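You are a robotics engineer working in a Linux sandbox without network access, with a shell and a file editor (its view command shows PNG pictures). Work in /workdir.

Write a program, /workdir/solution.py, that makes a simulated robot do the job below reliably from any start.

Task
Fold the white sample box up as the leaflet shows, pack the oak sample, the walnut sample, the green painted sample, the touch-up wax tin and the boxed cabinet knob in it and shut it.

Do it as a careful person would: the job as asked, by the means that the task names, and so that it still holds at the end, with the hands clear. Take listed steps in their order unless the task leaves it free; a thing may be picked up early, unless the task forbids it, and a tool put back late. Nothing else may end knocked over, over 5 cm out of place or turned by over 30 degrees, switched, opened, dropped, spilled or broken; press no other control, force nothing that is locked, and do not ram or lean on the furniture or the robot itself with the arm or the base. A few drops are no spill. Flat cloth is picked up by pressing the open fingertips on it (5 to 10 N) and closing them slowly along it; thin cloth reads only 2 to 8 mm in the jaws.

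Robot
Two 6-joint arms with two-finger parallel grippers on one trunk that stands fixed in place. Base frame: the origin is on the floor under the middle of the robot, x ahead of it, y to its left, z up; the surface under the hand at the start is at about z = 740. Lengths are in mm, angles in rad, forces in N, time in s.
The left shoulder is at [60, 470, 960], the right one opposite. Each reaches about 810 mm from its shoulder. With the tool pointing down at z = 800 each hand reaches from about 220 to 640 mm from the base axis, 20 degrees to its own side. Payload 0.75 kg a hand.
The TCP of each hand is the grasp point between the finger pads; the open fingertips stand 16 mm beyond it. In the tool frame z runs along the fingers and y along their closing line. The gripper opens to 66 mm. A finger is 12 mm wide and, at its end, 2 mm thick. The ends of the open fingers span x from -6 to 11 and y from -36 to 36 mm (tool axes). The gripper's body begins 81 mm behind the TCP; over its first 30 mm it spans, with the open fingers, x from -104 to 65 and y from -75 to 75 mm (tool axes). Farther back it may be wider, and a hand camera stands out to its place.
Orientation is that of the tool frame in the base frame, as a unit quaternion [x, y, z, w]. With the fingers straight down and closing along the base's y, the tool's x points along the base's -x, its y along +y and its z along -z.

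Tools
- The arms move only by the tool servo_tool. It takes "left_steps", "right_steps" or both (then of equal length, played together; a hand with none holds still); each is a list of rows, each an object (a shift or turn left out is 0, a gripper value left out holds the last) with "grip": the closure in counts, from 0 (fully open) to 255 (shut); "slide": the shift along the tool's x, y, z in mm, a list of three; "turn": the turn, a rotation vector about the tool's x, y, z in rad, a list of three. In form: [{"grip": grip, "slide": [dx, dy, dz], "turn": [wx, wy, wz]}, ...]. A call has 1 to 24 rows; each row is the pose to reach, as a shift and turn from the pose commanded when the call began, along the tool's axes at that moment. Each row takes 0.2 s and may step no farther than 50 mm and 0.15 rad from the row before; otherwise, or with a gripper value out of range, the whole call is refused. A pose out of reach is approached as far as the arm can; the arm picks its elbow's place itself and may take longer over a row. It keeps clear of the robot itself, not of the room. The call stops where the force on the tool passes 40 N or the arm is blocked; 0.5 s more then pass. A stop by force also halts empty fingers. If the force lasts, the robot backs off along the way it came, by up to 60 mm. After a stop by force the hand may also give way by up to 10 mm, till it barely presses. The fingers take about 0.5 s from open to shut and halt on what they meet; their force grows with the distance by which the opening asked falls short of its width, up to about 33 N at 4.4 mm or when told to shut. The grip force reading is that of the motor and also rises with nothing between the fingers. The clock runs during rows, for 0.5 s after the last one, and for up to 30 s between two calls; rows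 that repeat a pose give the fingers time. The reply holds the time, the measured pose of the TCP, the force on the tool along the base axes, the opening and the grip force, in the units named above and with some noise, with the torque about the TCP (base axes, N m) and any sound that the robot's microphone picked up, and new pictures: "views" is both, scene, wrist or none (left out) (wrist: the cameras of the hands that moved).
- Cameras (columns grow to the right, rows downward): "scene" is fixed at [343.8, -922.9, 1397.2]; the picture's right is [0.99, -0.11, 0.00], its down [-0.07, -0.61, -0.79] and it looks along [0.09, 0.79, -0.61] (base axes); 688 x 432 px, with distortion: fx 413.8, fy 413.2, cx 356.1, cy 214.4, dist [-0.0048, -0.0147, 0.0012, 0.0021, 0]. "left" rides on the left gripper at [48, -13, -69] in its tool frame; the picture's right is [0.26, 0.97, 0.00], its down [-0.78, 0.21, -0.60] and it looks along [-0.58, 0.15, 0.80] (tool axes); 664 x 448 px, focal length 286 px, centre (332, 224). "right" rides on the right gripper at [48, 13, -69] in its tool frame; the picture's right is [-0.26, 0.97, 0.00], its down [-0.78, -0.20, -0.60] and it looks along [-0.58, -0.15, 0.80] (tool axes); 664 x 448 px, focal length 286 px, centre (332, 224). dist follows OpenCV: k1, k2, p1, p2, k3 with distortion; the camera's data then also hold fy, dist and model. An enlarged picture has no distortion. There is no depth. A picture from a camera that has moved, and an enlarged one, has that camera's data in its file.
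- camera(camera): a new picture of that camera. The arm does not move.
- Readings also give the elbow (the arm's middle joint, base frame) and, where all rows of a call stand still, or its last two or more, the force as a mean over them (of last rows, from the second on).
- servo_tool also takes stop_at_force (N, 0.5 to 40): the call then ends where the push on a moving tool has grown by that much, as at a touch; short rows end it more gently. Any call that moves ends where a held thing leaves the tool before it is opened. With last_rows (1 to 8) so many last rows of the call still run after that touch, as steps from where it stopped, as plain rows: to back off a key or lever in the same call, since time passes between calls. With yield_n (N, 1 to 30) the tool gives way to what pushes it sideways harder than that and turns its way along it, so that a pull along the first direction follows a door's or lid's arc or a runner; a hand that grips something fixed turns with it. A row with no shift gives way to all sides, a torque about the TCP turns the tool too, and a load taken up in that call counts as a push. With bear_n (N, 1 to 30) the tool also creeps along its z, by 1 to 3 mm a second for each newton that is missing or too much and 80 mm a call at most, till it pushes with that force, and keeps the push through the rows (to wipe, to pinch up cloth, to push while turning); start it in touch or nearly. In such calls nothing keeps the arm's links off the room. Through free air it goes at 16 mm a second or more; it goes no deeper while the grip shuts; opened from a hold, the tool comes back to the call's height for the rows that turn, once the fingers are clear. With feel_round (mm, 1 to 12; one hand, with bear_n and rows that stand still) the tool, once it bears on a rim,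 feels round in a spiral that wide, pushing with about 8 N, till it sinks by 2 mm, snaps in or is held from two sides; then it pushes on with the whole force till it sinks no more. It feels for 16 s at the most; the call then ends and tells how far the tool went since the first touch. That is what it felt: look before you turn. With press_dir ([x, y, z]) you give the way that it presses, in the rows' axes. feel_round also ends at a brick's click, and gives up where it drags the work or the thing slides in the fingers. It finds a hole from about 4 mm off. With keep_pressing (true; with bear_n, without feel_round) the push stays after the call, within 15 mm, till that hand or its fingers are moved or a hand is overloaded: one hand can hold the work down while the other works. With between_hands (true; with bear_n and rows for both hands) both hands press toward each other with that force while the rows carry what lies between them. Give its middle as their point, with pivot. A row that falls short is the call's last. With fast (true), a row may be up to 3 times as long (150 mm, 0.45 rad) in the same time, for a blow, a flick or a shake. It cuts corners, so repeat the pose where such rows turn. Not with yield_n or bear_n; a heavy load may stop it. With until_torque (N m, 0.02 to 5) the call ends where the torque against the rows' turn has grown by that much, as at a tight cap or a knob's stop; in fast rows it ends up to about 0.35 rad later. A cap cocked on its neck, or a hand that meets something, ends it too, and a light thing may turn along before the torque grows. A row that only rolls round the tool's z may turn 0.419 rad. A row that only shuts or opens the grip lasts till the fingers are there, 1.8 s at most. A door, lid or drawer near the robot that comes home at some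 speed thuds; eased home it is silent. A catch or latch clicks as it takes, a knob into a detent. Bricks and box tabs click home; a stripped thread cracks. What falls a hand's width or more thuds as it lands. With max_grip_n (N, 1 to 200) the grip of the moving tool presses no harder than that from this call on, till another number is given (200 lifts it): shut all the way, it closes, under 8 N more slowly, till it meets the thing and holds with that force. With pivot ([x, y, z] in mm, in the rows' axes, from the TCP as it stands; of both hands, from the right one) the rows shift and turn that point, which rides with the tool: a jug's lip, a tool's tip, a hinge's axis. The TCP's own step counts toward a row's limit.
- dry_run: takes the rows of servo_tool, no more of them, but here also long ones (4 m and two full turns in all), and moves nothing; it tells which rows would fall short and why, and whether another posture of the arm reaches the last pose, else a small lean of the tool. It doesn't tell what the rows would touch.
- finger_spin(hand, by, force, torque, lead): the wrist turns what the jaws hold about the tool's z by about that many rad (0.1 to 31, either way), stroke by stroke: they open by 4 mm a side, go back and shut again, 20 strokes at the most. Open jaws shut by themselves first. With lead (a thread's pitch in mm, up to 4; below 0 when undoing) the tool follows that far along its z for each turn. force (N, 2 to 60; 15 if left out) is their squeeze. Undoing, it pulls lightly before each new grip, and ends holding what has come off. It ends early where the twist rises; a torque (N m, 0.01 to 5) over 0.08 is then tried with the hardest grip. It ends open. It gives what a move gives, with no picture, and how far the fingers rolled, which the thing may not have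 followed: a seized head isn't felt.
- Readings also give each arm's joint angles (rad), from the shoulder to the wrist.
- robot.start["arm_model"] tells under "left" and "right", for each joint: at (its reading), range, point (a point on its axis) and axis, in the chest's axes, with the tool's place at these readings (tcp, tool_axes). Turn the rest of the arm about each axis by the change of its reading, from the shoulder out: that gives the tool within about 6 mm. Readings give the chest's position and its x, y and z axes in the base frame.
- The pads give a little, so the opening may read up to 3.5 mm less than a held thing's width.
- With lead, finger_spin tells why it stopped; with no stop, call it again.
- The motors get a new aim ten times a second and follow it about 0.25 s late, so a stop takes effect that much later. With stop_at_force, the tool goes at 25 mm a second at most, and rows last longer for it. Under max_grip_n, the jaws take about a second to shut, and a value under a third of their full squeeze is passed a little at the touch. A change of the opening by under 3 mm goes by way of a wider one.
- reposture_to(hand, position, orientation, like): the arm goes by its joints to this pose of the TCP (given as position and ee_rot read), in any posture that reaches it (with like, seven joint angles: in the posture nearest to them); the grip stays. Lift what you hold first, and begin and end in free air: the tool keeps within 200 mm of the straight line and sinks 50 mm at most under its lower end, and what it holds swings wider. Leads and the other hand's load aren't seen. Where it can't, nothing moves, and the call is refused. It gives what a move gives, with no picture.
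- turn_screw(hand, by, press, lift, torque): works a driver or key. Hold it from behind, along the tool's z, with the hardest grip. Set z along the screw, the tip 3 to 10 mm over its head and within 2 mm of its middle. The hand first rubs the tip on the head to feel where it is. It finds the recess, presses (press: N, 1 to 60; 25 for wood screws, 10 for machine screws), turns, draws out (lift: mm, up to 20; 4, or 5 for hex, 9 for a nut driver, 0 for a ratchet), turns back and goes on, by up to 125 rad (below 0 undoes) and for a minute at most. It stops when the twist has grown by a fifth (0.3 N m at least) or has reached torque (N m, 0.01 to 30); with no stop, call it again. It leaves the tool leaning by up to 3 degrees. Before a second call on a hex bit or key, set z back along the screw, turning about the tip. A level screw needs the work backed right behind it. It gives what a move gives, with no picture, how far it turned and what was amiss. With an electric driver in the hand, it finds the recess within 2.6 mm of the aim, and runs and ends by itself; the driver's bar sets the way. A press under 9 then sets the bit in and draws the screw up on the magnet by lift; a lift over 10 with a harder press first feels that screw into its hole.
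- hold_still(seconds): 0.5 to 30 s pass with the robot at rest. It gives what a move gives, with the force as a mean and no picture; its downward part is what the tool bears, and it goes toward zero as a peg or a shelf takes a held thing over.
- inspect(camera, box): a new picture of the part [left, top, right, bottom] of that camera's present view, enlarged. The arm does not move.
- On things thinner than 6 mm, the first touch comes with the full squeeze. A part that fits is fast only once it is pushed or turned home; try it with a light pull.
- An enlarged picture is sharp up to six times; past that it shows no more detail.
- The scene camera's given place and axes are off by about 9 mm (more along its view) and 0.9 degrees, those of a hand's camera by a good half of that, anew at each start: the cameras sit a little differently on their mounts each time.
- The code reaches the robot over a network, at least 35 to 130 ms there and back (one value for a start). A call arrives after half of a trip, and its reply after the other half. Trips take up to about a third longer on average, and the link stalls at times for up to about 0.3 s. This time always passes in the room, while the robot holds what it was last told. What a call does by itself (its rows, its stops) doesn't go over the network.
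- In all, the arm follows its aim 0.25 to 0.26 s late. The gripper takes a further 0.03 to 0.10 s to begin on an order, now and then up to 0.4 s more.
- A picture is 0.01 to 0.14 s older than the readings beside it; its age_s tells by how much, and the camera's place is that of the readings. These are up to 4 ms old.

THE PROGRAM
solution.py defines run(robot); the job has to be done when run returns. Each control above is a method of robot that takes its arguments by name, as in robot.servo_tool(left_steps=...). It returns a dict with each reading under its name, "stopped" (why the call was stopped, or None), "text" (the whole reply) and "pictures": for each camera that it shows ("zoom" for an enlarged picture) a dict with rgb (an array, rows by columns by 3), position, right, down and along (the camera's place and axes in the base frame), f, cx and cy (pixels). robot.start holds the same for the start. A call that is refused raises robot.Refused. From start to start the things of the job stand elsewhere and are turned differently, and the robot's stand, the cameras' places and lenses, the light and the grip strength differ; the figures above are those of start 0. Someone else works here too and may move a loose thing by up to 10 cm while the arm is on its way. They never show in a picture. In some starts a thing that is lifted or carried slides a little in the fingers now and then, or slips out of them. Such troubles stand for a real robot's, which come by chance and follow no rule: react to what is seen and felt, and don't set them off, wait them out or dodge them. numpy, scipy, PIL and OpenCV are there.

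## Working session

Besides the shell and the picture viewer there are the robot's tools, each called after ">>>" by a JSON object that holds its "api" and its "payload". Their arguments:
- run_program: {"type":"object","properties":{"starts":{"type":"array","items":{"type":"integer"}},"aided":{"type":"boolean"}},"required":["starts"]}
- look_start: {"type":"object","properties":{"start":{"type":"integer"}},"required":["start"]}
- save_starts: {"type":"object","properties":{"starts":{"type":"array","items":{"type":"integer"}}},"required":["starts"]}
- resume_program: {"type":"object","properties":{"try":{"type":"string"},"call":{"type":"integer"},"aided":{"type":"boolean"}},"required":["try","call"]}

Start 0 reads:
time_s: 0.0
left_position: [343.6, 82.4, 1017.0]
left_ee_rot: [0.003, 1.0, 0.01, -0.007]
left_ft_force: [-0.3, 0.1, 0.1]
left_torque: [-0.02, 0.01, -0.04]
left_opening: 66.0
left_finger_force: 0.0
left_joint angles: [0.939, 0.456, 0.0, 1.072, 0.0, 1.639, 0.934]
left_elbow: [170.0, 320.1, 1203.0]
right_position: [446.6, -288.6, 976.4]
right_ee_rot: [-0.002, 1.0, -0.005, -0.009]
right_ft_force: [0.4, -0.4, 0.2]
right_torque: [0.01, 0.04, 0.02]
right_opening: 66.0
right_finger_force: 0.0
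right_joint angles: [0.44, 0.269, 0.0, 1.496, 0.0, 1.4, 0.435]
right_elbow: [183.9, -412.1, 1234.0]
chest position: [0.0, -0.0, 960.1]
chest axes: [[1.0, -0.0004, 0.0], [0.0004, 1.0, 0.0], [0.0, 0.0, 1.0]]
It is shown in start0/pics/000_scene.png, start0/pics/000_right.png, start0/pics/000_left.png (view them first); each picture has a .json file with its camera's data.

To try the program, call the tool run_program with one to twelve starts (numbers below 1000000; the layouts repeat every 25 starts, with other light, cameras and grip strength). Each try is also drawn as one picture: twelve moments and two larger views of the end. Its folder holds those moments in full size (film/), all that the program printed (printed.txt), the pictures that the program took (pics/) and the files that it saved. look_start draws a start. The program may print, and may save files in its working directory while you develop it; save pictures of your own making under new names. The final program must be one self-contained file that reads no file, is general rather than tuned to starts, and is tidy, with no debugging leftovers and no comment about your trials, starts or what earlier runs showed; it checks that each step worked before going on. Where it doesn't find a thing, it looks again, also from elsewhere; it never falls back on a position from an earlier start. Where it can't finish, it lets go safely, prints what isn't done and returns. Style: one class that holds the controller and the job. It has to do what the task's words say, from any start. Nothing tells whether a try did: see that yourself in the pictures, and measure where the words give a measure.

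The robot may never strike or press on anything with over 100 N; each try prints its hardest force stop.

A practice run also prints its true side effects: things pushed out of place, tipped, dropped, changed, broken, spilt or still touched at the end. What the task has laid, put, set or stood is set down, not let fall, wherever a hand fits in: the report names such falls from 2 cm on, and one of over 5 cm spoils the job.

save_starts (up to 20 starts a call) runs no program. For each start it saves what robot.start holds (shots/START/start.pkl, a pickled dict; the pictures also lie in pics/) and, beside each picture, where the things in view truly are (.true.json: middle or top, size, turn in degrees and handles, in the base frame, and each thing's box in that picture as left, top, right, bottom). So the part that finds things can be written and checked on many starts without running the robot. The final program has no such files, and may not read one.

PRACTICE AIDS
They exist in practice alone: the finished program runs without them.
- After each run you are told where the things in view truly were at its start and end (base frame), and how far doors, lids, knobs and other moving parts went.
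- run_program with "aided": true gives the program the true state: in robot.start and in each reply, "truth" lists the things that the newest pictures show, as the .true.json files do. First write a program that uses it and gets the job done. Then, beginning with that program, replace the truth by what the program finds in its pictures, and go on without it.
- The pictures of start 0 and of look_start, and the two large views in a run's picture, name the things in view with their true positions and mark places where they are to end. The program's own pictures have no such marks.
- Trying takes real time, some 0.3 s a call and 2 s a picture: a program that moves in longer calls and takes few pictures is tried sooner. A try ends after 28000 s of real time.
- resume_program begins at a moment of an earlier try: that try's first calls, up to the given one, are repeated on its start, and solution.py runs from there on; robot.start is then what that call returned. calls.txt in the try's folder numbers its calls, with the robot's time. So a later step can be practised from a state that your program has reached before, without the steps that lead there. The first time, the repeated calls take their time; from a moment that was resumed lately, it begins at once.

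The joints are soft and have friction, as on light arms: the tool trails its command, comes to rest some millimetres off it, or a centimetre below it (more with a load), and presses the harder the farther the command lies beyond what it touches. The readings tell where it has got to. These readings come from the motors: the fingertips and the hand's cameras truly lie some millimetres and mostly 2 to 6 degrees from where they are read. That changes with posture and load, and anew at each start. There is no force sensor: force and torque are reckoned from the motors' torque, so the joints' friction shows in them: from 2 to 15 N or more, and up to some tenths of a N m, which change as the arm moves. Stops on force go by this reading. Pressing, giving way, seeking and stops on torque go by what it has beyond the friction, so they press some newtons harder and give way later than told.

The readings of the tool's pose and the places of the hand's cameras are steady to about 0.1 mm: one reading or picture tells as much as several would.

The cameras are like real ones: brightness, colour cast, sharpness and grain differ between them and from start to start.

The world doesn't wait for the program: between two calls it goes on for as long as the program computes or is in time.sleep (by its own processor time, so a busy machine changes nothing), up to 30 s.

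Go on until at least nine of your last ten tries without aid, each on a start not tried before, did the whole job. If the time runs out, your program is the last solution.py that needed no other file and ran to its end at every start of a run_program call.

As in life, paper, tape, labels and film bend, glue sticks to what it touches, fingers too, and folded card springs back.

```bash
cd /workdir; ls -laR . | head -50; cat start0/pics/*.json; nproc; free -g
```

```text
.:
total 16
drwxr-xr-x  4 agent agent 4096 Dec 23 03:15 .
drwxr-xr-x 22 root  root  4096 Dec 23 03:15 ..
drwxr-xr-x  2 agent agent 4096 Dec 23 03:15 pics
drwxr-xr-x  3 agent agent 4096 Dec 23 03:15 start0

./pics:
total 8
drwxr-xr-x 2 agent agent 4096 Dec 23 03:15 .
drwxr-xr-x 4 agent agent 4096 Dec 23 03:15 ..

./start0:
total 12
drwxr-xr-x 3 agent agent 4096 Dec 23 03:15 .
drwxr-xr-x 4 agent agent 4096 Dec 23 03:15 ..
drwxr-xr-x 2 agent agent 4096 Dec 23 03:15 pics

./start0/pics:
total 1248
drwxr-xr-x 2 agent agent   4096 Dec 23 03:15 .
drwxr-xr-x 3 agent agent   4096 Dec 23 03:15 ..
-rw-r--r-- 1 agent agent    194 Jan  1  1970 000_left.json
-rw-r--r-- 1 agent agent 401990 Jan  1  1970 000_left.png
-rw-r--r-- 1 agent agent    197 Jan  1  1970 000_right.json
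-rw-r--r-- 1 agent agent 406073 Jan  1  1970 000_right.png
-rw-r--r-- 1 agent agent    275 Jan  1  1970 000_scene.json
-rw-r--r-- 1 agent agent 441205 Jan  1  1970 000_scene.png
{"position": [296.7, 69.4, 1086.4], "right": [-0.2516, 0.9676, 0.0212], "down": [0.7842, 0.191, 0.5903], "along": [0.5672, 0.1652, -0.8068], "f": 285.7, "cx": 332.0, "cy": 224.0, "age_s": 0.051}{"position": [399.9, -274.9, 1046.3], "right": [0.2518, 0.9677, -0.0136], "down": [0.7868, -0.1966, 0.585], "along": [0.5634, -0.158, -0.8109], "f": 285.7, "cx": 332.0, "cy": 224.0, "age_s": 0.033}{"position": [343.8, -922.9, 1397.2], "right": [0.994, -0.1091, 0.0], "down": [-0.0667, -0.6075, -0.7915], "along": [0.0864, 0.7868, -0.6111], "f": 413.8, "cx": 356.1, "cy": 214.4, "fy": 413.2, "dist": [-0.0048, -0.0147, 0.0012, 0.0021, 0], "model": "radial", "age_s": 0.055}2
               total        used        free      shared  buff/cache   available
Mem:               3           0           3           0           0           3
Swap:              0           0           0
```

View /workdir/start0/pics/000_scene.png

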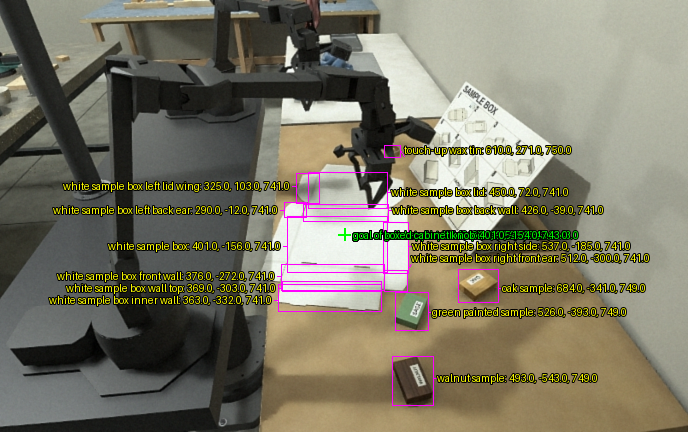

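View /workdir/start0/pics/000_right.png

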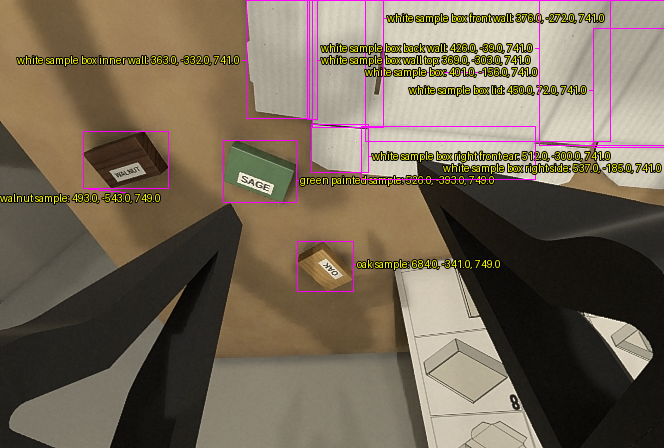

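View /workdir/start0/pics/000_left.png

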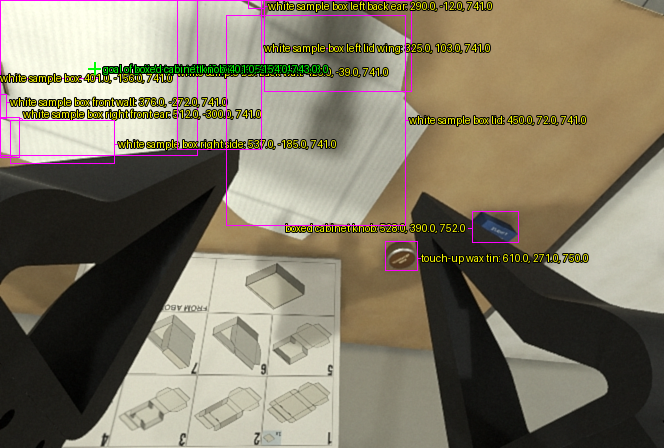

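>>> {"api": "save_starts", "payload": {"starts": [0,1,2,3,4,5,6,7,8,9,10,11]}}

```text
shots/0: start.pkl, pics/000_scene.true.json, pics/000_right.true.json, pics/000_left.true.json
shots/1: start.pkl, pics/000_scene.true.json, pics/000_right.true.json, pics/000_left.true.json
shots/2: start.pkl, pics/000_scene.true.json, pics/000_right.true.json, pics/000_left.true.json
shots/3: start.pkl, pics/000_scene.true.json, pics/000_right.true.json, pics/000_left.true.json
shots/4: start.pkl, pics/000_scene.true.json, pics/000_right.true.json, pics/000_left.true.json
shots/5: start.pkl, pics/000_scene.true.json, pics/000_right.true.json, pics/000_left.true.json
shots/6: start.pkl, pics/000_scene.true.json, pics/000_right.true.json, pics/000_left.true.json
shots/7: start.pkl, pics/000_scene.true.json, pics/000_right.true.json, pics/000_left.true.json
shots/8: start.pkl, pics/000_scene.true.json, pics/000_right.true.json, pics/000_left.true.json
shots/9: start.pkl, pics/000_scene.true.json, pics/000_right.true.json, pics/000_left.true.json
shots/10: start.pkl, pics/000_scene.true.json, pics/000_right.true.json, pics/000_left.true.json
shots/11: start.pkl, pics/000_scene.true.json, pics/000_right.true.json, pics/000_left.true.json
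```

```bash
cd /workdir; ls -R shots/0; cat shots/0/pics/000_scene.true.json; echo; python3 -c "
import pickle
d=pickle.load(open('shots/0/start.pkl','rb'))
for k,v in d.items():
    if k=='pictures':
        for c,p in v.items(): print(c,{a:(b if a!='rgb' else b.shape) for a,b in p.items()})
    else: print(k,repr(v))
"; python3 -V; pip list 2>/dev/null
```

```text
shots/0:
pics
start.pkl

shots/0/pics:
000_left.json
000_left.png
000_left.true.json
000_right.json
000_right.png
000_right.true.json
000_scene.json
000_scene.png
000_scene.true.json
{"time_s": 0.0, "things": [{"name": "white sample box", "centre": [401.0, -156.0, 741.0], "size": [223.0, 183.0, 3.0], "yaw": -12.0, "tilt": 0, "foot_top_z": [740.0, 743.0], "box": [287, 216, 387, 272]}, {"name": "oak sample", "centre": [684.0, -341.0, 749.0], "size": [72.0, 46.0, 19.0], "yaw": -151.0, "tilt": 0, "foot_top_z": [740.0, 759.0], "box": [458, 269, 498, 302]}, {"name": "white sample box inside", "top": [401.0, -154.0, 743.0], "size": [196.0, 146.0], "yaw": -12.0}, {"name": "walnut sample", "centre": [493.0, -543.0, 749.0], "size": [72.0, 46.0, 19.0], "yaw": 98.0, "tilt": 0, "foot_top_z": [740.0, 759.0], "box": [392, 356, 433, 405]}, {"name": "green painted sample", "centre": [526.0, -393.0, 749.0], "size": [72.0, 46.0, 19.0], "yaw": 59.0, "tilt": 0, "foot_top_z": [740.0, 759.0], "box": [395, 292, 428, 330]}, {"name": "touch-up wax tin", "centre": [610.0, 271.0, 750.0], "size": [51.0, 51.0, 20.0], "yaw": 142.0, "tilt": 0, "foot_top_z": [740.0, 760.0], "box": [384, 145, 400, 157]}, {"name": "boxed cabinet knob", "centre": [528.0, 390.0, 752.0], "size": [66.0, 44.0, 24.0], "yaw": -104.0, "tilt": 0, "foot_top_z": [740.0, 764.0]}, {"name": "white sample box right front ear", "centre": [512.0, -300.0, 741.0], "handles": [[503.0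, -321.0, 741.0]], "moves": "turns", "axis": [-0.98, 0.21, 0.0], "pivot": [519.0, -272.0, 741.0], "now": -0.0, "shut_open": [90.0, 0.0], "box": [384, 270, 407, 291]}, {"name": "white sample box front wall", "centre": [376.0, -272.0, 741.0], "moves": "turns", "axis": [-0.98, 0.21, 0.0], "pivot": [381.0, -245.0, 741.0], "now": -0.0, "shut_open": [90.0, 0.0], "box": [281, 264, 384, 290]}, {"name": "white sample box wall top", "centre": [369.0, -303.0, 741.0], "moves": "turns", "axis": [-0.98, 0.21, 0.0], "pivot": [370.0, -299.0, 741.0], "now": -0.0, "shut_open": [90.0, 0.0], "box": [282, 281, 381, 291]}, {"name": "white sample box inner wall", "centre": [363.0, -332.0, 741.0], "handles": [[359.0, -351.0, 741.0]], "moves": "turns", "axis": [-0.98, 0.21, 0.0], "pivot": [368.0, -306.0, 741.0], "now": -0.0, "shut_open": [90.0, 0.0], "box": [278, 284, 381, 311]}, {"name": "white sample box right side", "centre": [537.0, -185.0, 741.0], "moves": "turns", "axis": [-0.21, -0.98, 0.0], "pivot": [510.0, -179.0, 741.0], "now": 0.0, "shut_open": [90.0, 0.0], "box": [383, 222, 408, 273]}, {"name": "white sample box left lid wing", "centre": [325.0, 103.0, 741.0], "handles": [[311.0, 119.0, 741.0]], "moves": "turns", "axis": [0.21, 0.98, 0.0], "pivot": [345.0, 95.0, 741.0], "now": 0.0, "shut_open": [90.0, 0.0], "box": [296, 173, 319, 203]}, {"name": "white sample box lid", "centre": [450.0, 72.0, 741.0], "moves": "turns", "axis": [0.98, -0.21, 0.0], "pivot": [432.0, -13.0, 741.0], "now": 0.0, "shut_open": [90.0, 0.0], "box": [308, 172, 387, 208]}, {"name": "white sample box left back ear", "centre": [290.0, -12.0, 741.0], "handles": [[305.0, 8.0, 741.0]], "moves": "turns", "axis": [0.98, -0.21, 0.0], "pivot": [283.0, -40.0, 741.0], "now": 0.0, "shut_open": [90.0, 0.0], "box": [284, 202,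 306, 217]}, {"name": "white sample box back wall", "centre": [426.0, -39.0, 741.0], "moves": "turns", "axis": [0.98, -0.21, 0.0], "pivot": [420.0, -66.0, 741.0], "now": -0.0, "shut_open": [90.0, 0.0], "box": [303, 204, 388, 221]}]}
stopped None
text 'time_s: 0.0\nleft_position: [343.6, 82.4, 1017.0]\nleft_ee_rot: [0.003, 1.0, 0.01, -0.007]\nleft_ft_force: [-0.3, 0.1, 0.1]\nleft_torque: [-0.02, 0.01, -0.04]\nleft_opening: 66.0\nleft_finger_force: 0.0\nleft_joint angles: [0.939, 0.456, 0.0, 1.072, 0.0, 1.639, 0.934]\nleft_elbow: [170.0, 320.1, 1203.0]\nright_position: [446.6, -288.6, 976.4]\nright_ee_rot: [-0.002, 1.0, -0.005, -0.009]\nright_ft_force: [0.4, -0.4, 0.2]\nright_torque: [0.01, 0.04, 0.02]\nright_opening: 66.0\nright_finger_force: 0.0\nright_joint angles: [0.44, 0.269, 0.0, 1.496, 0.0, 1.4, 0.435]\nright_elbow: [183.9, -412.1, 1234.0]\nchest position: [0.0, -0.0, 960.1]\nchest axes: [[1.0, -0.0004, 0.0], [0.0004, 1.0, 0.0], [0.0, 0.0, 1.0]]'
time_s 0.0
left_position [343.6, 82.4, 1017.0]
left_ee_rot [0.003, 1.0, 0.01, -0.007]
left_ft_force [-0.3, 0.1, 0.1]
left_torque [-0.02, 0.01, -0.04]
left_opening 66.0
left_finger_force 0.0
left_joint angles [0.939, 0.456, 0.0, 1.072, 0.0, 1.639, 0.934]
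left_elbow [170.0, 320.1, 1203.0]
right_position [446.6, -288.6, 976.4]
right_ee_rot [-0.002, 1.0, -0.005, -0.009]
right_ft_force [0.4, -0.4, 0.2]
right_torque [0.01, 0.04, 0.02]
right_opening 66.0
right_finger_force 0.0
right_joint angles [0.44, 0.269, 0.0, 1.496, 0.0, 1.4, 0.435]
right_elbow [183.9, -412.1, 1234.0]
chest position [0.0, -0.0, 960.1]
chest axes [[1.0, -0.0004, 0.0], [0.0004, 1.0, 0.0], [0.0, 0.0, 1.0]]
scene {'position': array([ 343.8, -922.9, 1397.2]), 'right': array([ 0.994 , -0.1091,  0.    ]), 'down': array([-0.0667, -0.6075, -0.7915]), 'along': array([ 0.0864,  0.7868, -0.6111]), 'f': 413.8, 'cx': 356.1, 'cy': 214.4, 'fy': 413.2, 'dist': array([-0.0048, -0.0147,  0.0012,  0.0021,  0.    ]), 'model': 'radial', 'age_s': 0.055, 'rgb': (432, 688, 3)}
right {'position': array([ 399.9, -274.9, 1046.3]), 'right': array([ 0.2518,  0.9677, -0.0136]), 'down': array([ 0.7868, -0.1966,  0.585 ]), 'along': array([ 0.5634, -0.158 , -0.8109]), 'f': 285.7, 'cx': 332.0, 'cy': 224.0, 'age_s': 0.033, 'rgb': (448, 664, 3)}
left {'position': array([ 296.7,   69.4, 1086.4]), 'right': array([-0.2516,  0.9676,  0.0212]), 'down': array([0.7842, 0.191 , 0.5903]), 'along': array([ 0.5672,  0.1652, -0.8068]), 'f': 285.7, 'cx': 332.0, 'cy': 224.0, 'age_s': 0.051, 'rgb': (448, 664, 3)}
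arm_model {'left': {'at': [0.93881, 0.45483, 0.0, 1.07146, 0.00052, 1.63904, 0.93393], 'range': [[-3.05433, 3.05433], [-1.81514, 1.22173], [0.0, 0.0], [0.03491, 3.10669], [-3.05433, 3.05433], [-1.8326, 2.19911], [-3.05433, 3.05433]], 'point': [[60.0, 470.0, -48.0], [60.0, 470.0, 0.0], [60.0, 470.0, 0.0], [169.5, 320.5, 243.3], [287.5, 159.3, 252.2], [346.5, 78.7, 256.7], [345.0, 80.6, 151.9]], 'axis': [[0.0, 0.0, -1.0], [0.8069, 0.5907, 0.0], [0.0, 0.0, 0.0], [0.8069, 0.5907, 0.0], [-0.5901, 0.8061, -0.0444], [0.8069, 0.5907, -0.0005], [0.0145, -0.0189, 0.9997]], 'slides': [False, False, False, False, False, False, False], 'tcp': [343.7, 82.4, 57.0], 'tool_axes': [[-0.9999, 0.004, 0.0137], [0.0043, 0.9998, 0.0188], [-0.0137, 0.0189, -0.9997]]}, 'right': {'at': [0.43895, 0.26808, 0.0, 1.49505, -0.00052, 1.39975, 0.43371], 'range': [[-3.05433, 3.05433], [-1.81514, 1.22173], [0.0, 0.0], [0.03491, 3.10669], [-3.05433, 3.05433], [-1.8326, 2.19911], [-3.05433, 3.05433]], 'point': [[60.0, -470.0, -48.0], [60.0, -470.0, 0.0], [60.0, -470.0, 0.0], [183.9, -411.8, 273.5], [361.6, -328.4, 235.3], [450.5, -286.7, 216.2], [448.5, -287.7, 111.5]], 'axis': [[0.0, 0.0, 1.0], [-0.425, 0.9052, 0.0], [0.0, 0.0, 0.0], [-0.425, 0.9052, 0.0], [0.8885, 0.4172, -0.1911], [-0.4251, 0.9051, -0.0005], [-0.019, -0.0095, -0.9998]], 'slides': [False, False, False, False, False, False, False], 'tcp': [446.7, -288.6, 16.5], 'tool_axes': [[-0.9998, -0.0044, 0.0183], [-0.0046, 0.9999, -0.0094], [-0.0182, -0.0095, -0.9998]]}}
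Python 3.13.15
```

>>> {"api": "save_starts", "payload": {"starts": [12,13,14,15,16,17,18,19,20,21,22,23,24]}}

```text
shots/12: start.pkl, pics/000_scene.true.json, pics/000_right.true.json, pics/000_left.true.json
shots/13: start.pkl, pics/000_scene.true.json, pics/000_right.true.json, pics/000_left.true.json
shots/14: start.pkl, pics/000_scene.true.json, pics/000_right.true.json, pics/000_left.true.json
shots/15: start.pkl, pics/000_scene.true.json, pics/000_right.true.json, pics/000_left.true.json
shots/16: start.pkl, pics/000_scene.true.json, pics/000_right.true.json, pics/000_left.true.json
shots/17: start.pkl, pics/000_scene.true.json, pics/000_right.true.json, pics/000_left.true.json
shots/18: start.pkl, pics/000_scene.true.json, pics/000_right.true.json, pics/000_left.true.json
shots/19: start.pkl, pics/000_scene.true.json, pics/000_right.true.json, pics/000_left.true.json
shots/20: start.pkl, pics/000_scene.true.json, pics/000_right.true.json, pics/000_left.true.json
shots/21: start.pkl, pics/000_scene.true.json, pics/000_right.true.json, pics/000_left.true.json
shots/22: start.pkl, pics/000_scene.true.json, pics/000_right.true.json, pics/000_left.true.json
shots/23: start.pkl, pics/000_scene.true.json, pics/000_right.true.json, pics/000_left.true.json
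shots/24: start.pkl, pics/000_scene.true.json, pics/000_right.true.json, pics/000_left.true.json
```

```bash
cd /workdir; cat > /tmp/a.py <<'E'
import json,glob,pickle
for s in range(25):
    T={}
    for f in glob.glob(f'shots/{s}/pics/*.true.json'):
        for t in json.load(open(f))['things']: T[t['name']]=t
    d=pickle.load(open(f'shots/{s}/start.pkl','rb'))
    print(s, 'L',d['left_position'],'R',d['right_position'],'cam',d['scene']['position'], d['chest position'])
    for n,t in T.items():
        if 'size' in t: print('   ',n,t.get('centre',t.get('top')),t['size'],t['yaw'])
E
python3 /tmp/a.py
python3 -c "
from PIL import Image
W=Image.new('RGB',(688*3,432*3))
for i in range(9): W.paste(Image.open(f'shots/{i}/pics/000_scene.png'),(688*(i%3),432*(i//3)))
W.save('/tmp/m.png')"
```

```text
Traceback (most recent call last):
  File "/tmp/a.py", line 7, in <module>
    print(s, 'L',d['left_position'],'R',d['right_position'],'cam',d['scene']['position'], d['chest position'])
                                                                  ~^^^^^^^^^
KeyError: 'scene'
```

View /tmp/m.png

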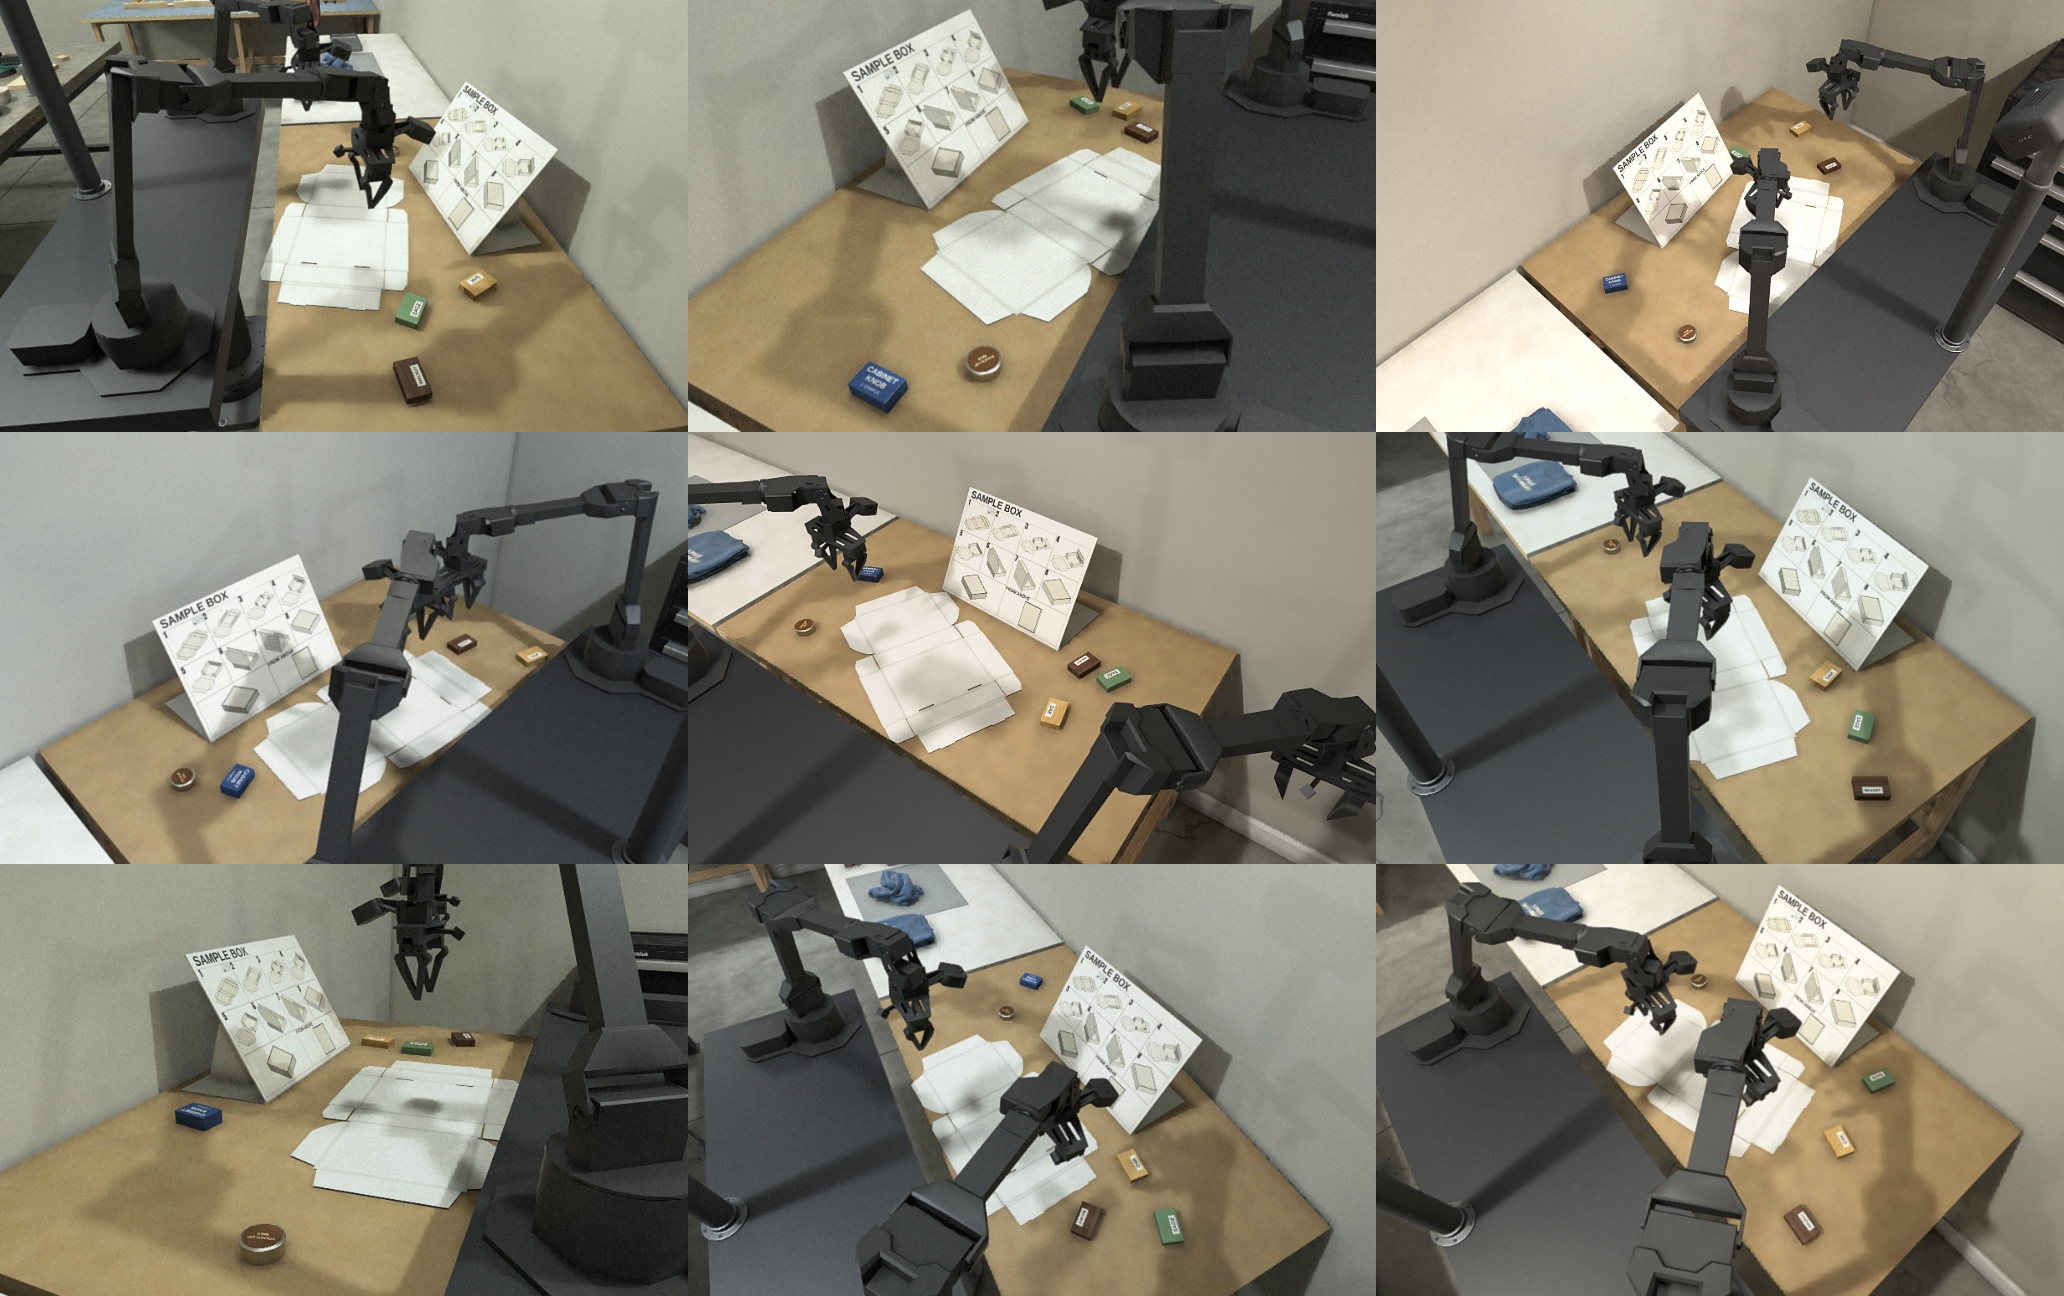

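```bash
cd /workdir; cat > /tmp/a.py <<'E'
import json,glob,pickle
for s in range(25):
    T={}
    for f in glob.glob(f'shots/{s}/pics/*.true.json'):
        for t in json.load(open(f))['things']: T[t['name']]=t
    d=pickle.load(open(f'shots/{s}/start.pkl','rb'))
    print(s, 'L',d['left_position'],'R',d['right_position'],'cam',d['pictures']['scene']['position'], d['pictures']['scene']['f'],d['pictures']['left']['f'],d['chest position'])
    print('    ',' | '.join(f"{n.split()[0]} {t.get('centre',t.get('top'))} {t['size']} {t['yaw']}".replace('.0','') for n,t in T.items() if 'size' in t))
    print('    ', T.get('white sample box lid',{}).get('centre'), [n for n in T if 'size' not in T[n] and 'white' not in n])
E
python3 /tmp/a.py
```

```text
0 L [343.6, 82.4, 1017.0] R [446.6, -288.6, 976.4] cam [ 343.8 -922.9 1397.2] 413.8 285.7 [0.0, -0.0, 960.1]
     white [401, -156, 741] [223, 183, 3] -12 | oak [684, -341, 749] [72, 46, 19] -151 | white [401, -154, 743] [196, 146] -12 | walnut [493, -543, 749] [72, 46, 19] 98 | green [526, -393, 749] [72, 46, 19] 59 | touch-up [610, 271, 750] [51, 51, 20] 142 | boxed [528, 390, 752] [66, 44, 24] -104
     [450.0, 72.0, 741.0] []
1 L [276.4, 84.0, 1048.4] R [417.0, -276.5, 1025.8] cam [  22.5  830.7 1400.4] 542.8 285.7 [0.2, 0.1, 960.2]
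     white [321, -22, 741] [223, 183, 3] -19 | oak [395, -427, 749] [72, 46, 19] 74 | white [322, -20, 743] [196, 146] -19 | walnut [327, -330, 749] [72, 46, 19] -22 | green [509, -410, 749] [72, 46, 19] -31 | touch-up [320, 424, 750] [51, 51, 20] 60 | boxed [430, 522, 752] [66, 44, 24] 178
     [398.0, 198.0, 741.0] []
2 L [339.9, 95.9, 989.6] R [393.7, -289.2, 1075.3] cam [-316.3  947.3 2175.2] 596.5 285.7 [0.1, -0.1, 960.2]
     white [396, -93, 741] [223, 183, 3] 27 | oak [635, -477, 749] [72, 46, 19] 81 | white [395, -91, 743] [196, 146] 27 | walnut [442, -387, 749] [72, 46, 19] -109 | green [712, -221, 749] [72, 46, 19] 176 | touch-up [340, 414, 750] [51, 51, 20] 82 | boxed [613, 436, 752] [66, 44, 24] -123
     [291.0, 116.0, 741.0] []
3 L [287.8, 22.1, 1055.7] R [350.6, -226.2, 982.3] cam [-278.8  751.5 1725.7] 596.5 285.7 [-0.0, -0.0, 959.8]
     white [399, -110, 741] [223, 183, 3] -8 | oak [265, -481, 749] [72, 46, 19] -108 | white [399, -108, 743] [196, 146] -8 | walnut [431, -398, 749] [72, 46, 19] -100 | green [634, -410, 749] [72, 46, 19] -95 | touch-up [568, 402, 750] [51, 51, 20] -11 | boxed [481, 325, 752] [66, 44, 24] 111
     None []
4 L [397.2, 260.0, 1004.4] R [428.0, -754.5, 955.4] cam [-172.  -659.1 1697.6] 544.7 285.7 [-0.0, 0.1, 960.1]
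     white [438, 62, 741] [223, 183, 3] -25 | oak [494, -247, 749] [72, 46, 19] -165 | white [439, 64, 743] [196, 146] -25 | walnut [664, -222, 749] [72, 46, 19] 164 | green [664, -306, 749] [72, 46, 19] 155 | touch-up [366, 465, 750] [51, 51, 20] 21 | boxed [630, 502, 752] [66, 44, 24] -67
     [536.0, 274.0, 741.0] []
5 L [376.8, 180.4, 1007.3] R [323.8, -141.2, 1050.4] cam [ -95.2 -800.5 1837.3] 596.5 285.7 [0.1, -0.1, 960.0]
     white [453, 41, 741] [223, 183, 3] 163 | oak [627, -210, 749] [72, 46, 19] 13 | white [453, 39, 743] [196, 146] 163 | walnut [501, -486, 749] [72, 46, 19] -36 | green [593, -365, 749] [72, 46, 19] -147 | touch-up [450, 522, 750] [51, 51, 20] -88 | boxed [530, 310, 752] [66, 44, 24] 160
     [385.0, -182.0, 741.0] []
6 L [345.8, 69.2, 968.4] R [422.4, -288.2, 1004.6] cam [ 114.7  920.  1127.5] 553.2 285.7 [-0.2, 0.2, 960.0]
     white [349, -25, 741] [223, 183, 3] 5 | oak [557, -333, 749] [72, 46, 19] 174 | white [349, -23, 743] [196, 146] 5 | walnut [365, -435, 749] [72, 46, 19] -66 | green [448, -309, 749] [72, 46, 19] 4 | touch-up [400, 491, 750] [51, 51, 20] 14 | boxed [678, 232, 752] [66, 44, 24] -8
     [329.0, 207.0, 741.0] []
7 L [275.4, 89.3, 1057.2] R [420.0, -218.8, 971.8] cam [ 218.5 -579.5 1697.2] 426.4 285.7 [-0.1, 0.0, 960.2]
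     white [411, -36, 741] [223, 183, 3] 6 | oak [625, -247, 749] [72, 46, 19] 84 | white [411, -34, 743] [196, 146] 6 | walnut [461, -310, 749] [72, 46, 19] -142 | green [613, -404, 749] [72, 46, 19] 69 | touch-up [579, 375, 750] [51, 51, 20] 116 | boxed [716, 480, 752] [66, 44, 24] 126
     None []
8 L [346.9, 63.2, 985.9] R [356.5, -218.0, 1046.8] cam [ 120.6 -500.7 1701.7] 421.1 285.7 [0.1, -0.2, 960.1]
     white [461, -46, 741] [223, 183, 3] 16 | oak [557, -353, 749] [72, 46, 19] 71 | white [461, -45, 743] [196, 146] 16 | walnut [354, -435, 749] [72, 46, 19] 83 | green [765, -301, 749] [72, 46, 19] 165 | touch-up [619, 287, 750] [51, 51, 20] -1 | boxed [519, 372, 752] [66, 44, 24] 14
     [397.0, 178.0, 741.0] []
9 L [320.0, 150.3, 1055.3] R [359.7, -211.8, 973.1] cam [ -37.8 -402.3 1691. ] 519.9 285.7 [-0.1, -0.0, 959.9]
     white [413, -24, 741] [223, 183, 3] 24 | oak [278, -311, 749] [72, 46, 19] -161 | white [413, -23, 743] [196, 146] 24 | walnut [502, -434, 749] [72, 46, 19] -147 | green [675, -216, 749] [72, 46, 19] 91 | touch-up [601, 448, 750] [51, 51, 20] 141 | boxed [495, 368, 752] [66, 44, 24] -128
     [319.0, 189.0, 741.0] []
10 L [326.7, 134.1, 1004.4] R [335.1, -108.6, 973.7] cam [ 131.9  667.9 1592.5] 425.1 285.7 [0.1, -0.1, 960.1]
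     white [444, -9, 741] [223, 183, 3] 5 | oak [312, -323, 749] [72, 46, 19] 54 | white [444, -7, 743] [196, 146] 5 | walnut [694, -153, 749] [72, 46, 19] 145 | green [490, -295, 749] [72, 46, 19] 178 | touch-up [386, 504, 750] [51, 51, 20] -71 | boxed [565, 423, 752] [66, 44, 24] 4
     [424.0, 224.0, 741.0] []
11 L [343.7, 80.8, 992.4] R [468.0, -349.4, 990.1] cam [-500.7 1027.3 1955.6] 596.5 285.7 [0.1, -0.1, 960.0]
     white [436, -126, 741] [223, 183, 3] -2 | oak [339, -469, 749] [72, 46, 19] 112 | white [436, -125, 743] [196, 146] -2 | walnut [495, -416, 749] [72, 46, 19] 65 | green [584, -389, 749] [72, 46, 19] 113 | touch-up [333, 301, 750] [51, 51, 20] 39 | boxed [550, 458, 752] [66, 44, 24] -107
     [443.0, 107.0, 741.0] []
12 L [280.9, 69.0, 1062.9] R [427.7, -289.8, 969.0] cam [ -62.1  665.9 1803.3] 596.5 285.7 [0.0, -0.2, 960.0]
     white [425, -78, 741] [223, 183, 3] 0 | oak [351, -407, 749] [72, 46, 19] -47 | white [425, -76, 743] [196, 146] 0 | walnut [488, -432, 749] [72, 46, 19] -68 | green [614, -408, 749] [72, 46, 19] 1 | touch-up [694, 240, 750] [51, 51, 20] 12 | boxed [566, 328, 752] [66, 44, 24] -91
     None []
13 L [369.3, 194.8, 999.8] R [325.1, -137.4, 990.5] cam [ -38.4 -224.2 1679.2] 489.7 285.7 [-0.0, 0.0, 959.9]
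     white [402, -26, 741] [223, 183, 3] 0 | oak [318, -321, 749] [72, 46, 19] 34 | white [402, -24, 743] [196, 146] 0 | walnut [674, -273, 749] [72, 46, 19] -25 | green [477, -297, 749] [72, 46, 19] 20 | touch-up [464, 543, 750] [51, 51, 20] -27 | boxed [399, 433, 752] [66, 44, 24] 70
     [402.0, 208.0, 741.0] []
14 L [279.2, 75.8, 1053.6] R [364.2, -204.2, 998.0] cam [-352.8 -896.  2249.6] 596.5 285.7 [0.0, 0.1, 960.1]
     white [382, -88, 741] [223, 183, 3] 10 | oak [288, -404, 749] [72, 46, 19] 15 | white [381, -86, 743] [196, 146] 10 | walnut [493, -361, 749] [72, 46, 19] -33 | green [526, -499, 749] [72, 46, 19] -56 | touch-up [503, 512, 750] [51, 51, 20] 65 | boxed [552, 293, 752] [66, 44, 24] -156
     [340.0, 142.0, 741.0] []
15 L [368.3, 659.2, 977.1] R [380.8, -306.7, 1037.6] cam [ 181.7  704.4 1714.4] 543.2 285.7 [-0.1, -0.0, 959.9]
     white [461, -72, 741] [223, 183, 3] 13 | oak [525, -503, 749] [72, 46, 19] 125 | white [461, -71, 743] [196, 146] 13 | walnut [600, -340, 749] [72, 46, 19] 106 | green [427, -425, 749] [72, 46, 19] -171 | touch-up [659, 429, 750] [51, 51, 20] -150 | boxed [707, 219, 752] [66, 44, 24] 6
     None []
16 L [340.7, 93.2, 984.8] R [343.1, -237.2, 976.5] cam [-388.4  917.3 2091. ] 596.5 285.7 [-0.0, -0.0, 959.9]
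     white [455, -94, 741] [223, 183, 3] 30 | oak [572, -361, 749] [72, 46, 19] 32 | white [454, -93, 743] [196, 146] 30 | walnut [397, -351, 749] [72, 46, 19] 77 | green [446, -503, 749] [72, 46, 19] -88 | touch-up [279, 353, 750] [51, 51, 20] 133 | boxed [618, 354, 752] [66, 44, 24] 75
     [337.0, 107.0, 741.0] []
17 L [343.5, 83.8, 1012.5] R [318.1, -152.3, 1052.9] cam [ 292.3 -825.6 1363.7] 448.9 285.7 [0.1, 0.0, 959.9]
     white [408, -51, 741] [223, 183, 3] -19 | oak [525, -420, 749] [72, 46, 19] -124 | white [409, -49, 743] [196, 146] -19 | walnut [501, -296, 749] [72, 46, 19] 166 | green [601, -270, 749] [72, 46, 19] -52 | touch-up [472, 409, 750] [51, 51, 20] -44 | boxed [633, 386, 752] [66, 44, 24] 159
     [483.0, 170.0, 741.0] []
18 L [346.0, 69.1, 991.7] R [273.6, -761.7, 986.9] cam [  50.9 -647.  1761.3] 506.5 285.7 [-0.0, -0.1, 960.1]
     white [454, -109, 741] [223, 183, 3] -6 | oak [593, -393, 749] [72, 46, 19] -142 | white [454, -107, 743] [196, 146] -6 | walnut [392, -411, 749] [72, 46, 19] -68 | green [673, -285, 749] [72, 46, 19] -159 | touch-up [630, 294, 750] [51, 51, 20] -61 | boxed [525, 314, 752] [66, 44, 24] -11
     [477.0, 123.0, 741.0] []
19 L [344.2, 77.4, 964.8] R [378.3, -259.3, 1063.7] cam [-549.7  756.7 2097.5] 596.5 285.7 [0.1, 0.1, 960.2]
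     white [372, -93, 741] [223, 183, 3] 24 | oak [414, -434, 749] [72, 46, 19] 149 | white [372, -91, 743] [196, 146] 24 | walnut [519, -367, 749] [72, 46, 19] -76 | green [582, -471, 749] [72, 46, 19] 131 | touch-up [545, 367, 750] [51, 51, 20] 177 | boxed [398, 333, 752] [66, 44, 24] 128
     [278.0, 121.0, 741.0] []
20 L [375.6, 180.7, 967.8] R [278.0, -76.3, 1054.0] cam [ 256.8 -568.  1576.8] 478.0 285.7 [-0.1, 0.2, 960.0]
     white [390, 54, 741] [223, 183, 3] 36 | oak [335, -238, 749] [72, 46, 19] -93 | white [389, 55, 743] [196, 146] 36 | walnut [516, -293, 749] [72, 46, 19] -53 | green [656, -285, 749] [72, 46, 19] 135 | touch-up [418, 521, 750] [51, 51, 20] 81 | boxed [513, 312, 752] [66, 44, 24] 8
     [253.0, 243.0, 741.0] []
21 L [342.8, 84.6, 1023.1] R [419.2, -262.9, 1001.3] cam [ 208.3 -767.3 1494.5] 458.3 285.7 [0.1, -0.2, 960.1]
     white [458, -92, 741] [223, 183, 3] 28 | oak [606, -457, 749] [72, 46, 19] -77 | white [457, -90, 743] [196, 146] 28 | walnut [660, -325, 749] [72, 46, 19] -151 | green [468, -381, 749] [72, 46, 19] -173 | touch-up [483, 303, 750] [51, 51, 20] -64 | boxed [637, 374, 752] [66, 44, 24] -137
     [349.0, 114.0, 741.0] []
22 L [346.2, 67.9, 971.8] R [335.8, -301.9, 1008.5] cam [-397.3  682.6 2149. ] 596.5 285.7 [-0.1, -0.1, 959.8]
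     white [438, -150, 741] [223, 183, 3] 13 | oak [546, -420, 749] [72, 46, 19] 97 | white [437, -148, 743] [196, 146] 13 | walnut [386, -491, 749] [72, 46, 19] -17 | green [739, -219, 749] [72, 46, 19] -169 | touch-up [359, 355, 750] [51, 51, 20] -143 | boxed [563, 314, 752] [66, 44, 24] 11
     [387.0, 78.0, 741.0] []
23 L [280.8, 71.1, 1065.8] R [361.4, -208.3, 1007.0] cam [ 179.4 -477.6 1723.8] 431.8 285.7 [0.0, 0.0, 959.9]
     white [402, -67, 741] [223, 183, 3] -15 | oak [451, -355, 749] [72, 46, 19] -28 | white [402, -65, 743] [196, 146] -15 | walnut [632, -285, 749] [72, 46, 19] 12 | green [722, -419, 749] [72, 46, 19] 42 | touch-up [500, 347, 750] [51, 51, 20] -82 | boxed [564, 459, 752] [66, 44, 24] 111
     None []
24 L [340.7, 90.9, 976.7] R [341.9, -239.7, 975.8] cam [ 374.3  561.2 1712.9] 409.3 285.7 [-0.3, 0.1, 959.9]
     white [453, -90, 741] [223, 183, 3] 27 | oak [392, -369, 749] [72, 46, 19] -129 | white [452, -88, 743] [196, 146] 27 | walnut [645, -480, 749] [72, 46, 19] -14 | green [575, -354, 749] [72, 46, 19] -151 | touch-up [599, 440, 750] [51, 51, 20] 144 | boxed [458, 335, 752] [66, 44, 24] 14
     [347.0, 118.0, 741.0] []
```

```bash
cd /workdir; cat > solution.py <<'E'
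import json, os, time
def run(robot):
    print(os.getcwd())
    t=time.time()
    r=robot.inspect(camera='scene', box=[245,50,415,220])
    print(r['text']); print(r.keys()); print(json.dumps(r.get('truth')))
    for b in ([260,60,340,120],[330,75,410,150],[250,100,330,175],[310,110,400,205],[145,150,345,325],[145,150,275,235],[200,220,340,325]):
        r=robot.inspect(camera='scene', box=b)
        print({k:v for k,v in r['pictures']['zoom'].items() if k!='rgb'}, r['pictures']['zoom']['rgb'].shape)
    print(time.time()-t)
E
```

```text
(no output)
```

>>> {"api": "run_program", "payload": {"starts": [4], "aided": true}}

```text
start 4: the program ran to its end; ended at 0 s after 8 calls; force stops 0; side effects: none; picture: runs/003_start4/film.png
truly, at the start (base frame, mm): white sample box middle [438.0, 62.0, 741.0], turned -25.0 degrees; oak sample middle [494.0, -247.0, 749.0], turned -165.0 degrees; white sample box inside top [439.0, 64.0, 743.0], turned -25.0 degrees; walnut sample middle [664.0, -222.0, 749.0], turned 164.0 degrees; green painted sample middle [664.0, -306.0, 749.0], turned 155.0 degrees; touch-up wax tin middle [366.0, 465.0, 750.0], turned 21.0 degrees; boxed cabinet knob middle [630.0, 502.0, 752.0], turned -67.0 degrees; white sample box left back ear middle [361.0, 227.0, 741.0], turned to 0.0 degrees (shut 90.0, open 0.0); white sample box left lid wing middle [421.0, 331.0, 741.0], turned to 0.0 degrees (shut 90.0, open 0.0); white sample box back wall middle [488.0, 171.0, 741.0], turned to -0.0 degrees (shut 90.0, open 0.0); white sample box lid middle [536.0, 274.0, 741.0], turned to 0.0 degrees (shut 90.0, open 0.0); white sample box left side middle [312.0, 121.0, 741.0], turned to 0.0 degrees (shut 90.0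, open 0.0); white sample box lid flap middle [582.0, 373.0, 741.0], turned to 0.0 degrees (shut 90.0, open 0.0); white sample box right lid wing middle [654.0, 223.0, 741.0], turned to 0.0 degrees (shut 90.0, open 0.0); white sample box right back ear middle [614.0, 111.0, 741.0], turned to 0.0 degrees (shut 90.0, open 0.0); white sample box left front ear middle [262.0, 14.0, 741.0], turned to -0.0 degrees (shut 90.0, open 0.0)
truly, at the end (base frame, mm): white sample box middle [438.0, 62.0, 741.0], turned -25.0 degrees; oak sample middle [494.0, -247.0, 749.0], turned -165.0 degrees; white sample box inside top [439.0, 64.0, 743.0], turned -25.0 degrees; walnut sample middle [664.0, -222.0, 749.0], turned 164.0 degrees; green painted sample middle [664.0, -306.0, 749.0], turned 155.0 degrees; touch-up wax tin middle [366.0, 465.0, 750.0], turned 21.0 degrees; boxed cabinet knob middle [630.0, 502.0, 752.0], turned -67.0 degrees; white sample box left back ear middle [361.0, 227.0, 741.0], turned to 0.0 degrees (shut 90.0, open 0.0); white sample box left lid wing middle [421.0, 331.0, 741.0], turned to 0.0 degrees (shut 90.0, open 0.0); white sample box back wall middle [488.0, 171.0, 741.0], turned to -0.0 degrees (shut 90.0, open 0.0); white sample box lid middle [536.0, 274.0, 741.0], turned to 0.0 degrees (shut 90.0, open 0.0); white sample box left side middle [312.0, 121.0, 741.0], turned to 0.0 degrees (shut 90.0, open 0.0); white sample box lid flap middle [582.0, 373.0, 741.0], turned to 0.0 degrees (shut 90.0, open 0.0); white sample box right lid wing middle [654.0, 223.0, 741.0], turned to 0.0 degrees (shut 90.0, open 0.0); white sample box right back ear middle [614.0, 111.0, 741.0], turned to 0.0 degrees (shut 90.0, open 0.0); white sample box left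 front ear middle [262.0, 14.0, 741.0], turned to -0.0 degrees (shut 90.0, open 0.0)
truly, parts that move: white sample box left back ear turns from 90 (shut) to 0 (open) degrees: 0 at the start, 0 to 0 on the way, 0 at the end; white sample box left lid wing turns from 90 (shut) to 0 (open) degrees: 0 at the start, 0 to 0 on the way, 0 at the end; white sample box back wall turns from 90 (shut) to 0 (open) degrees: -0 at the start, -0 to -0 on the way, -0 at the end; white sample box lid turns from 90 (shut) to 0 (open) degrees: 0 at the start, 0 to 0 on the way, 0 at the end; white sample box left side turns from 90 (shut) to 0 (open) degrees: 0 at the start, 0 to 0 on the way, 0 at the end; white sample box lid flap turns from 90 (shut) to 0 (open) degrees: 0 at the start, 0 to 0 on the way, 0 at the end; white sample box right lid wing turns from 90 (shut) to 0 (open) degrees: 0 at the start, 0 to 0 on the way, 0 at the end; white sample box right back ear turns from 90 (shut) to 0 (open) degrees: 0 at the start, 0 to 0 on the way, 0 at the end
0, 741.0], "now": 0.0, "shut_open": [90.0, 0.0]}, {"name": "white sample box right lid wing", "centre": [654.0, 223.0, 741.0], "handles": [[676.0, 228.0, 741.0]], "moves": "turns", "axis": [-0.42, -0.91, 0.0], "pivot": [633.0, 229.0, 741.0], "now": 0.0, "shut_open": [90.0, 0.0]}, {"name": "white sample box right back ear", "centre": [614.0, 111.0, 741.0], "handles": [[619.0, 133.0, 741.0]], "moves": "turns", "axis": [0.91, -0.42, 0.0], "pivot": [602.0, 84.0, 741.0], "now": 0.0, "shut_open": [90.0, 0.0]}, {"name": "white sample box left front ear", "centre": [262.0, 14.0, 741.0], "handles": [[263.0, -11.0, 741.0]], "moves": "turns", "axis": [-0.91, 0.42, 0.0], "pivot": [274.0, 41.0, 741.0], "now": -0.0, "shut_open": [90.0, 0.0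]}]
{'position': array([-172. , -659.1, 1697.6]), 'right': array([ 0.5647, -0.8253,  0.    ]), 'down': array([-0.5596, -0.3829, -0.735 ]), 'along': array([ 0.6066,  0.415 , -0.6781]), 'f': 3909.6, 'cx': 747.9, 'cy': 1112.3, 'age_s': 0.098} (433, 688, 3)
{'position': array([-172. , -659.1, 1697.6]), 'right': array([ 0.5647, -0.8253,  0.    ]), 'down': array([-0.5596, -0.3829, -0.735 ]), 'along': array([ 0.6066,  0.415 , -0.6781]), 'f': 3134.6, 'cx': 264.3, 'cy': 804.6, 'age_s': 0.124} (433, 688, 3)
{'position': array([-172. , -659.1, 1697.6]), 'right': array([ 0.5647, -0.8253,  0.    ]), 'down': array([-0.5596, -0.3829, -0.735 ]), 'along': array([ 0.6066,  0.415 , -0.6781]), 'f': 3131.1, 'cx': 724.8, 'cy': 660.0, 'age_s': 0.097} (433, 688, 3)
{'position': array([-172. , -659.1, 1697.6]), 'right': array([ 0.5647, -0.8253,  0.    ]), 'down': array([-0.5596, -0.3829, -0.735 ]), 'along': array([ 0.6066,  0.415 , -0.6781]), 'f': 2475.7, 'cx': 349.2, 'cy': 475.8, 'age_s': 0.124} (433, 688, 3)
{'position': array([-172. , -659.1, 1697.6]), 'right': array([ 0.5647, -0.8253,  0.    ]), 'down': array([-0.5596, -0.3829, -0.735 ]), 'along': array([ 0.6066,  0.415 , -0.6781]), 'f': 1343.0, 'cx': 618.8, 'cy': 159.6, 'age_s': 0.107} (433, 688, 3)
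{'position': array([-172. , -659.1, 1697.6]), 'right': array([ 0.5647, -0.8253,  0.    ]), 'down': array([-0.5596, -0.3829, -0.735 ]), 'along': array([ 0.6066,  0.415 , -0.6781]), 'f': 2762.4, 'cx': 1087.0, 'cy': 328.5, 'age_s': 0.1} (433, 688, 3)
{'position': array([-172. , -659.1, 1697.6]), 'right': array([ 0.5647, -0.8253,  0.    ]), 'down': array([-0.5596, -0.3829, -0.735 ]), 'along': array([ 0.6066,  0.415 , -0.6781]), 'f': 2241.2, 'cx': 699.0, 'cy': -22.9, 'age_s': 0.117} (433, 688, 3)
5.909173011779785
```

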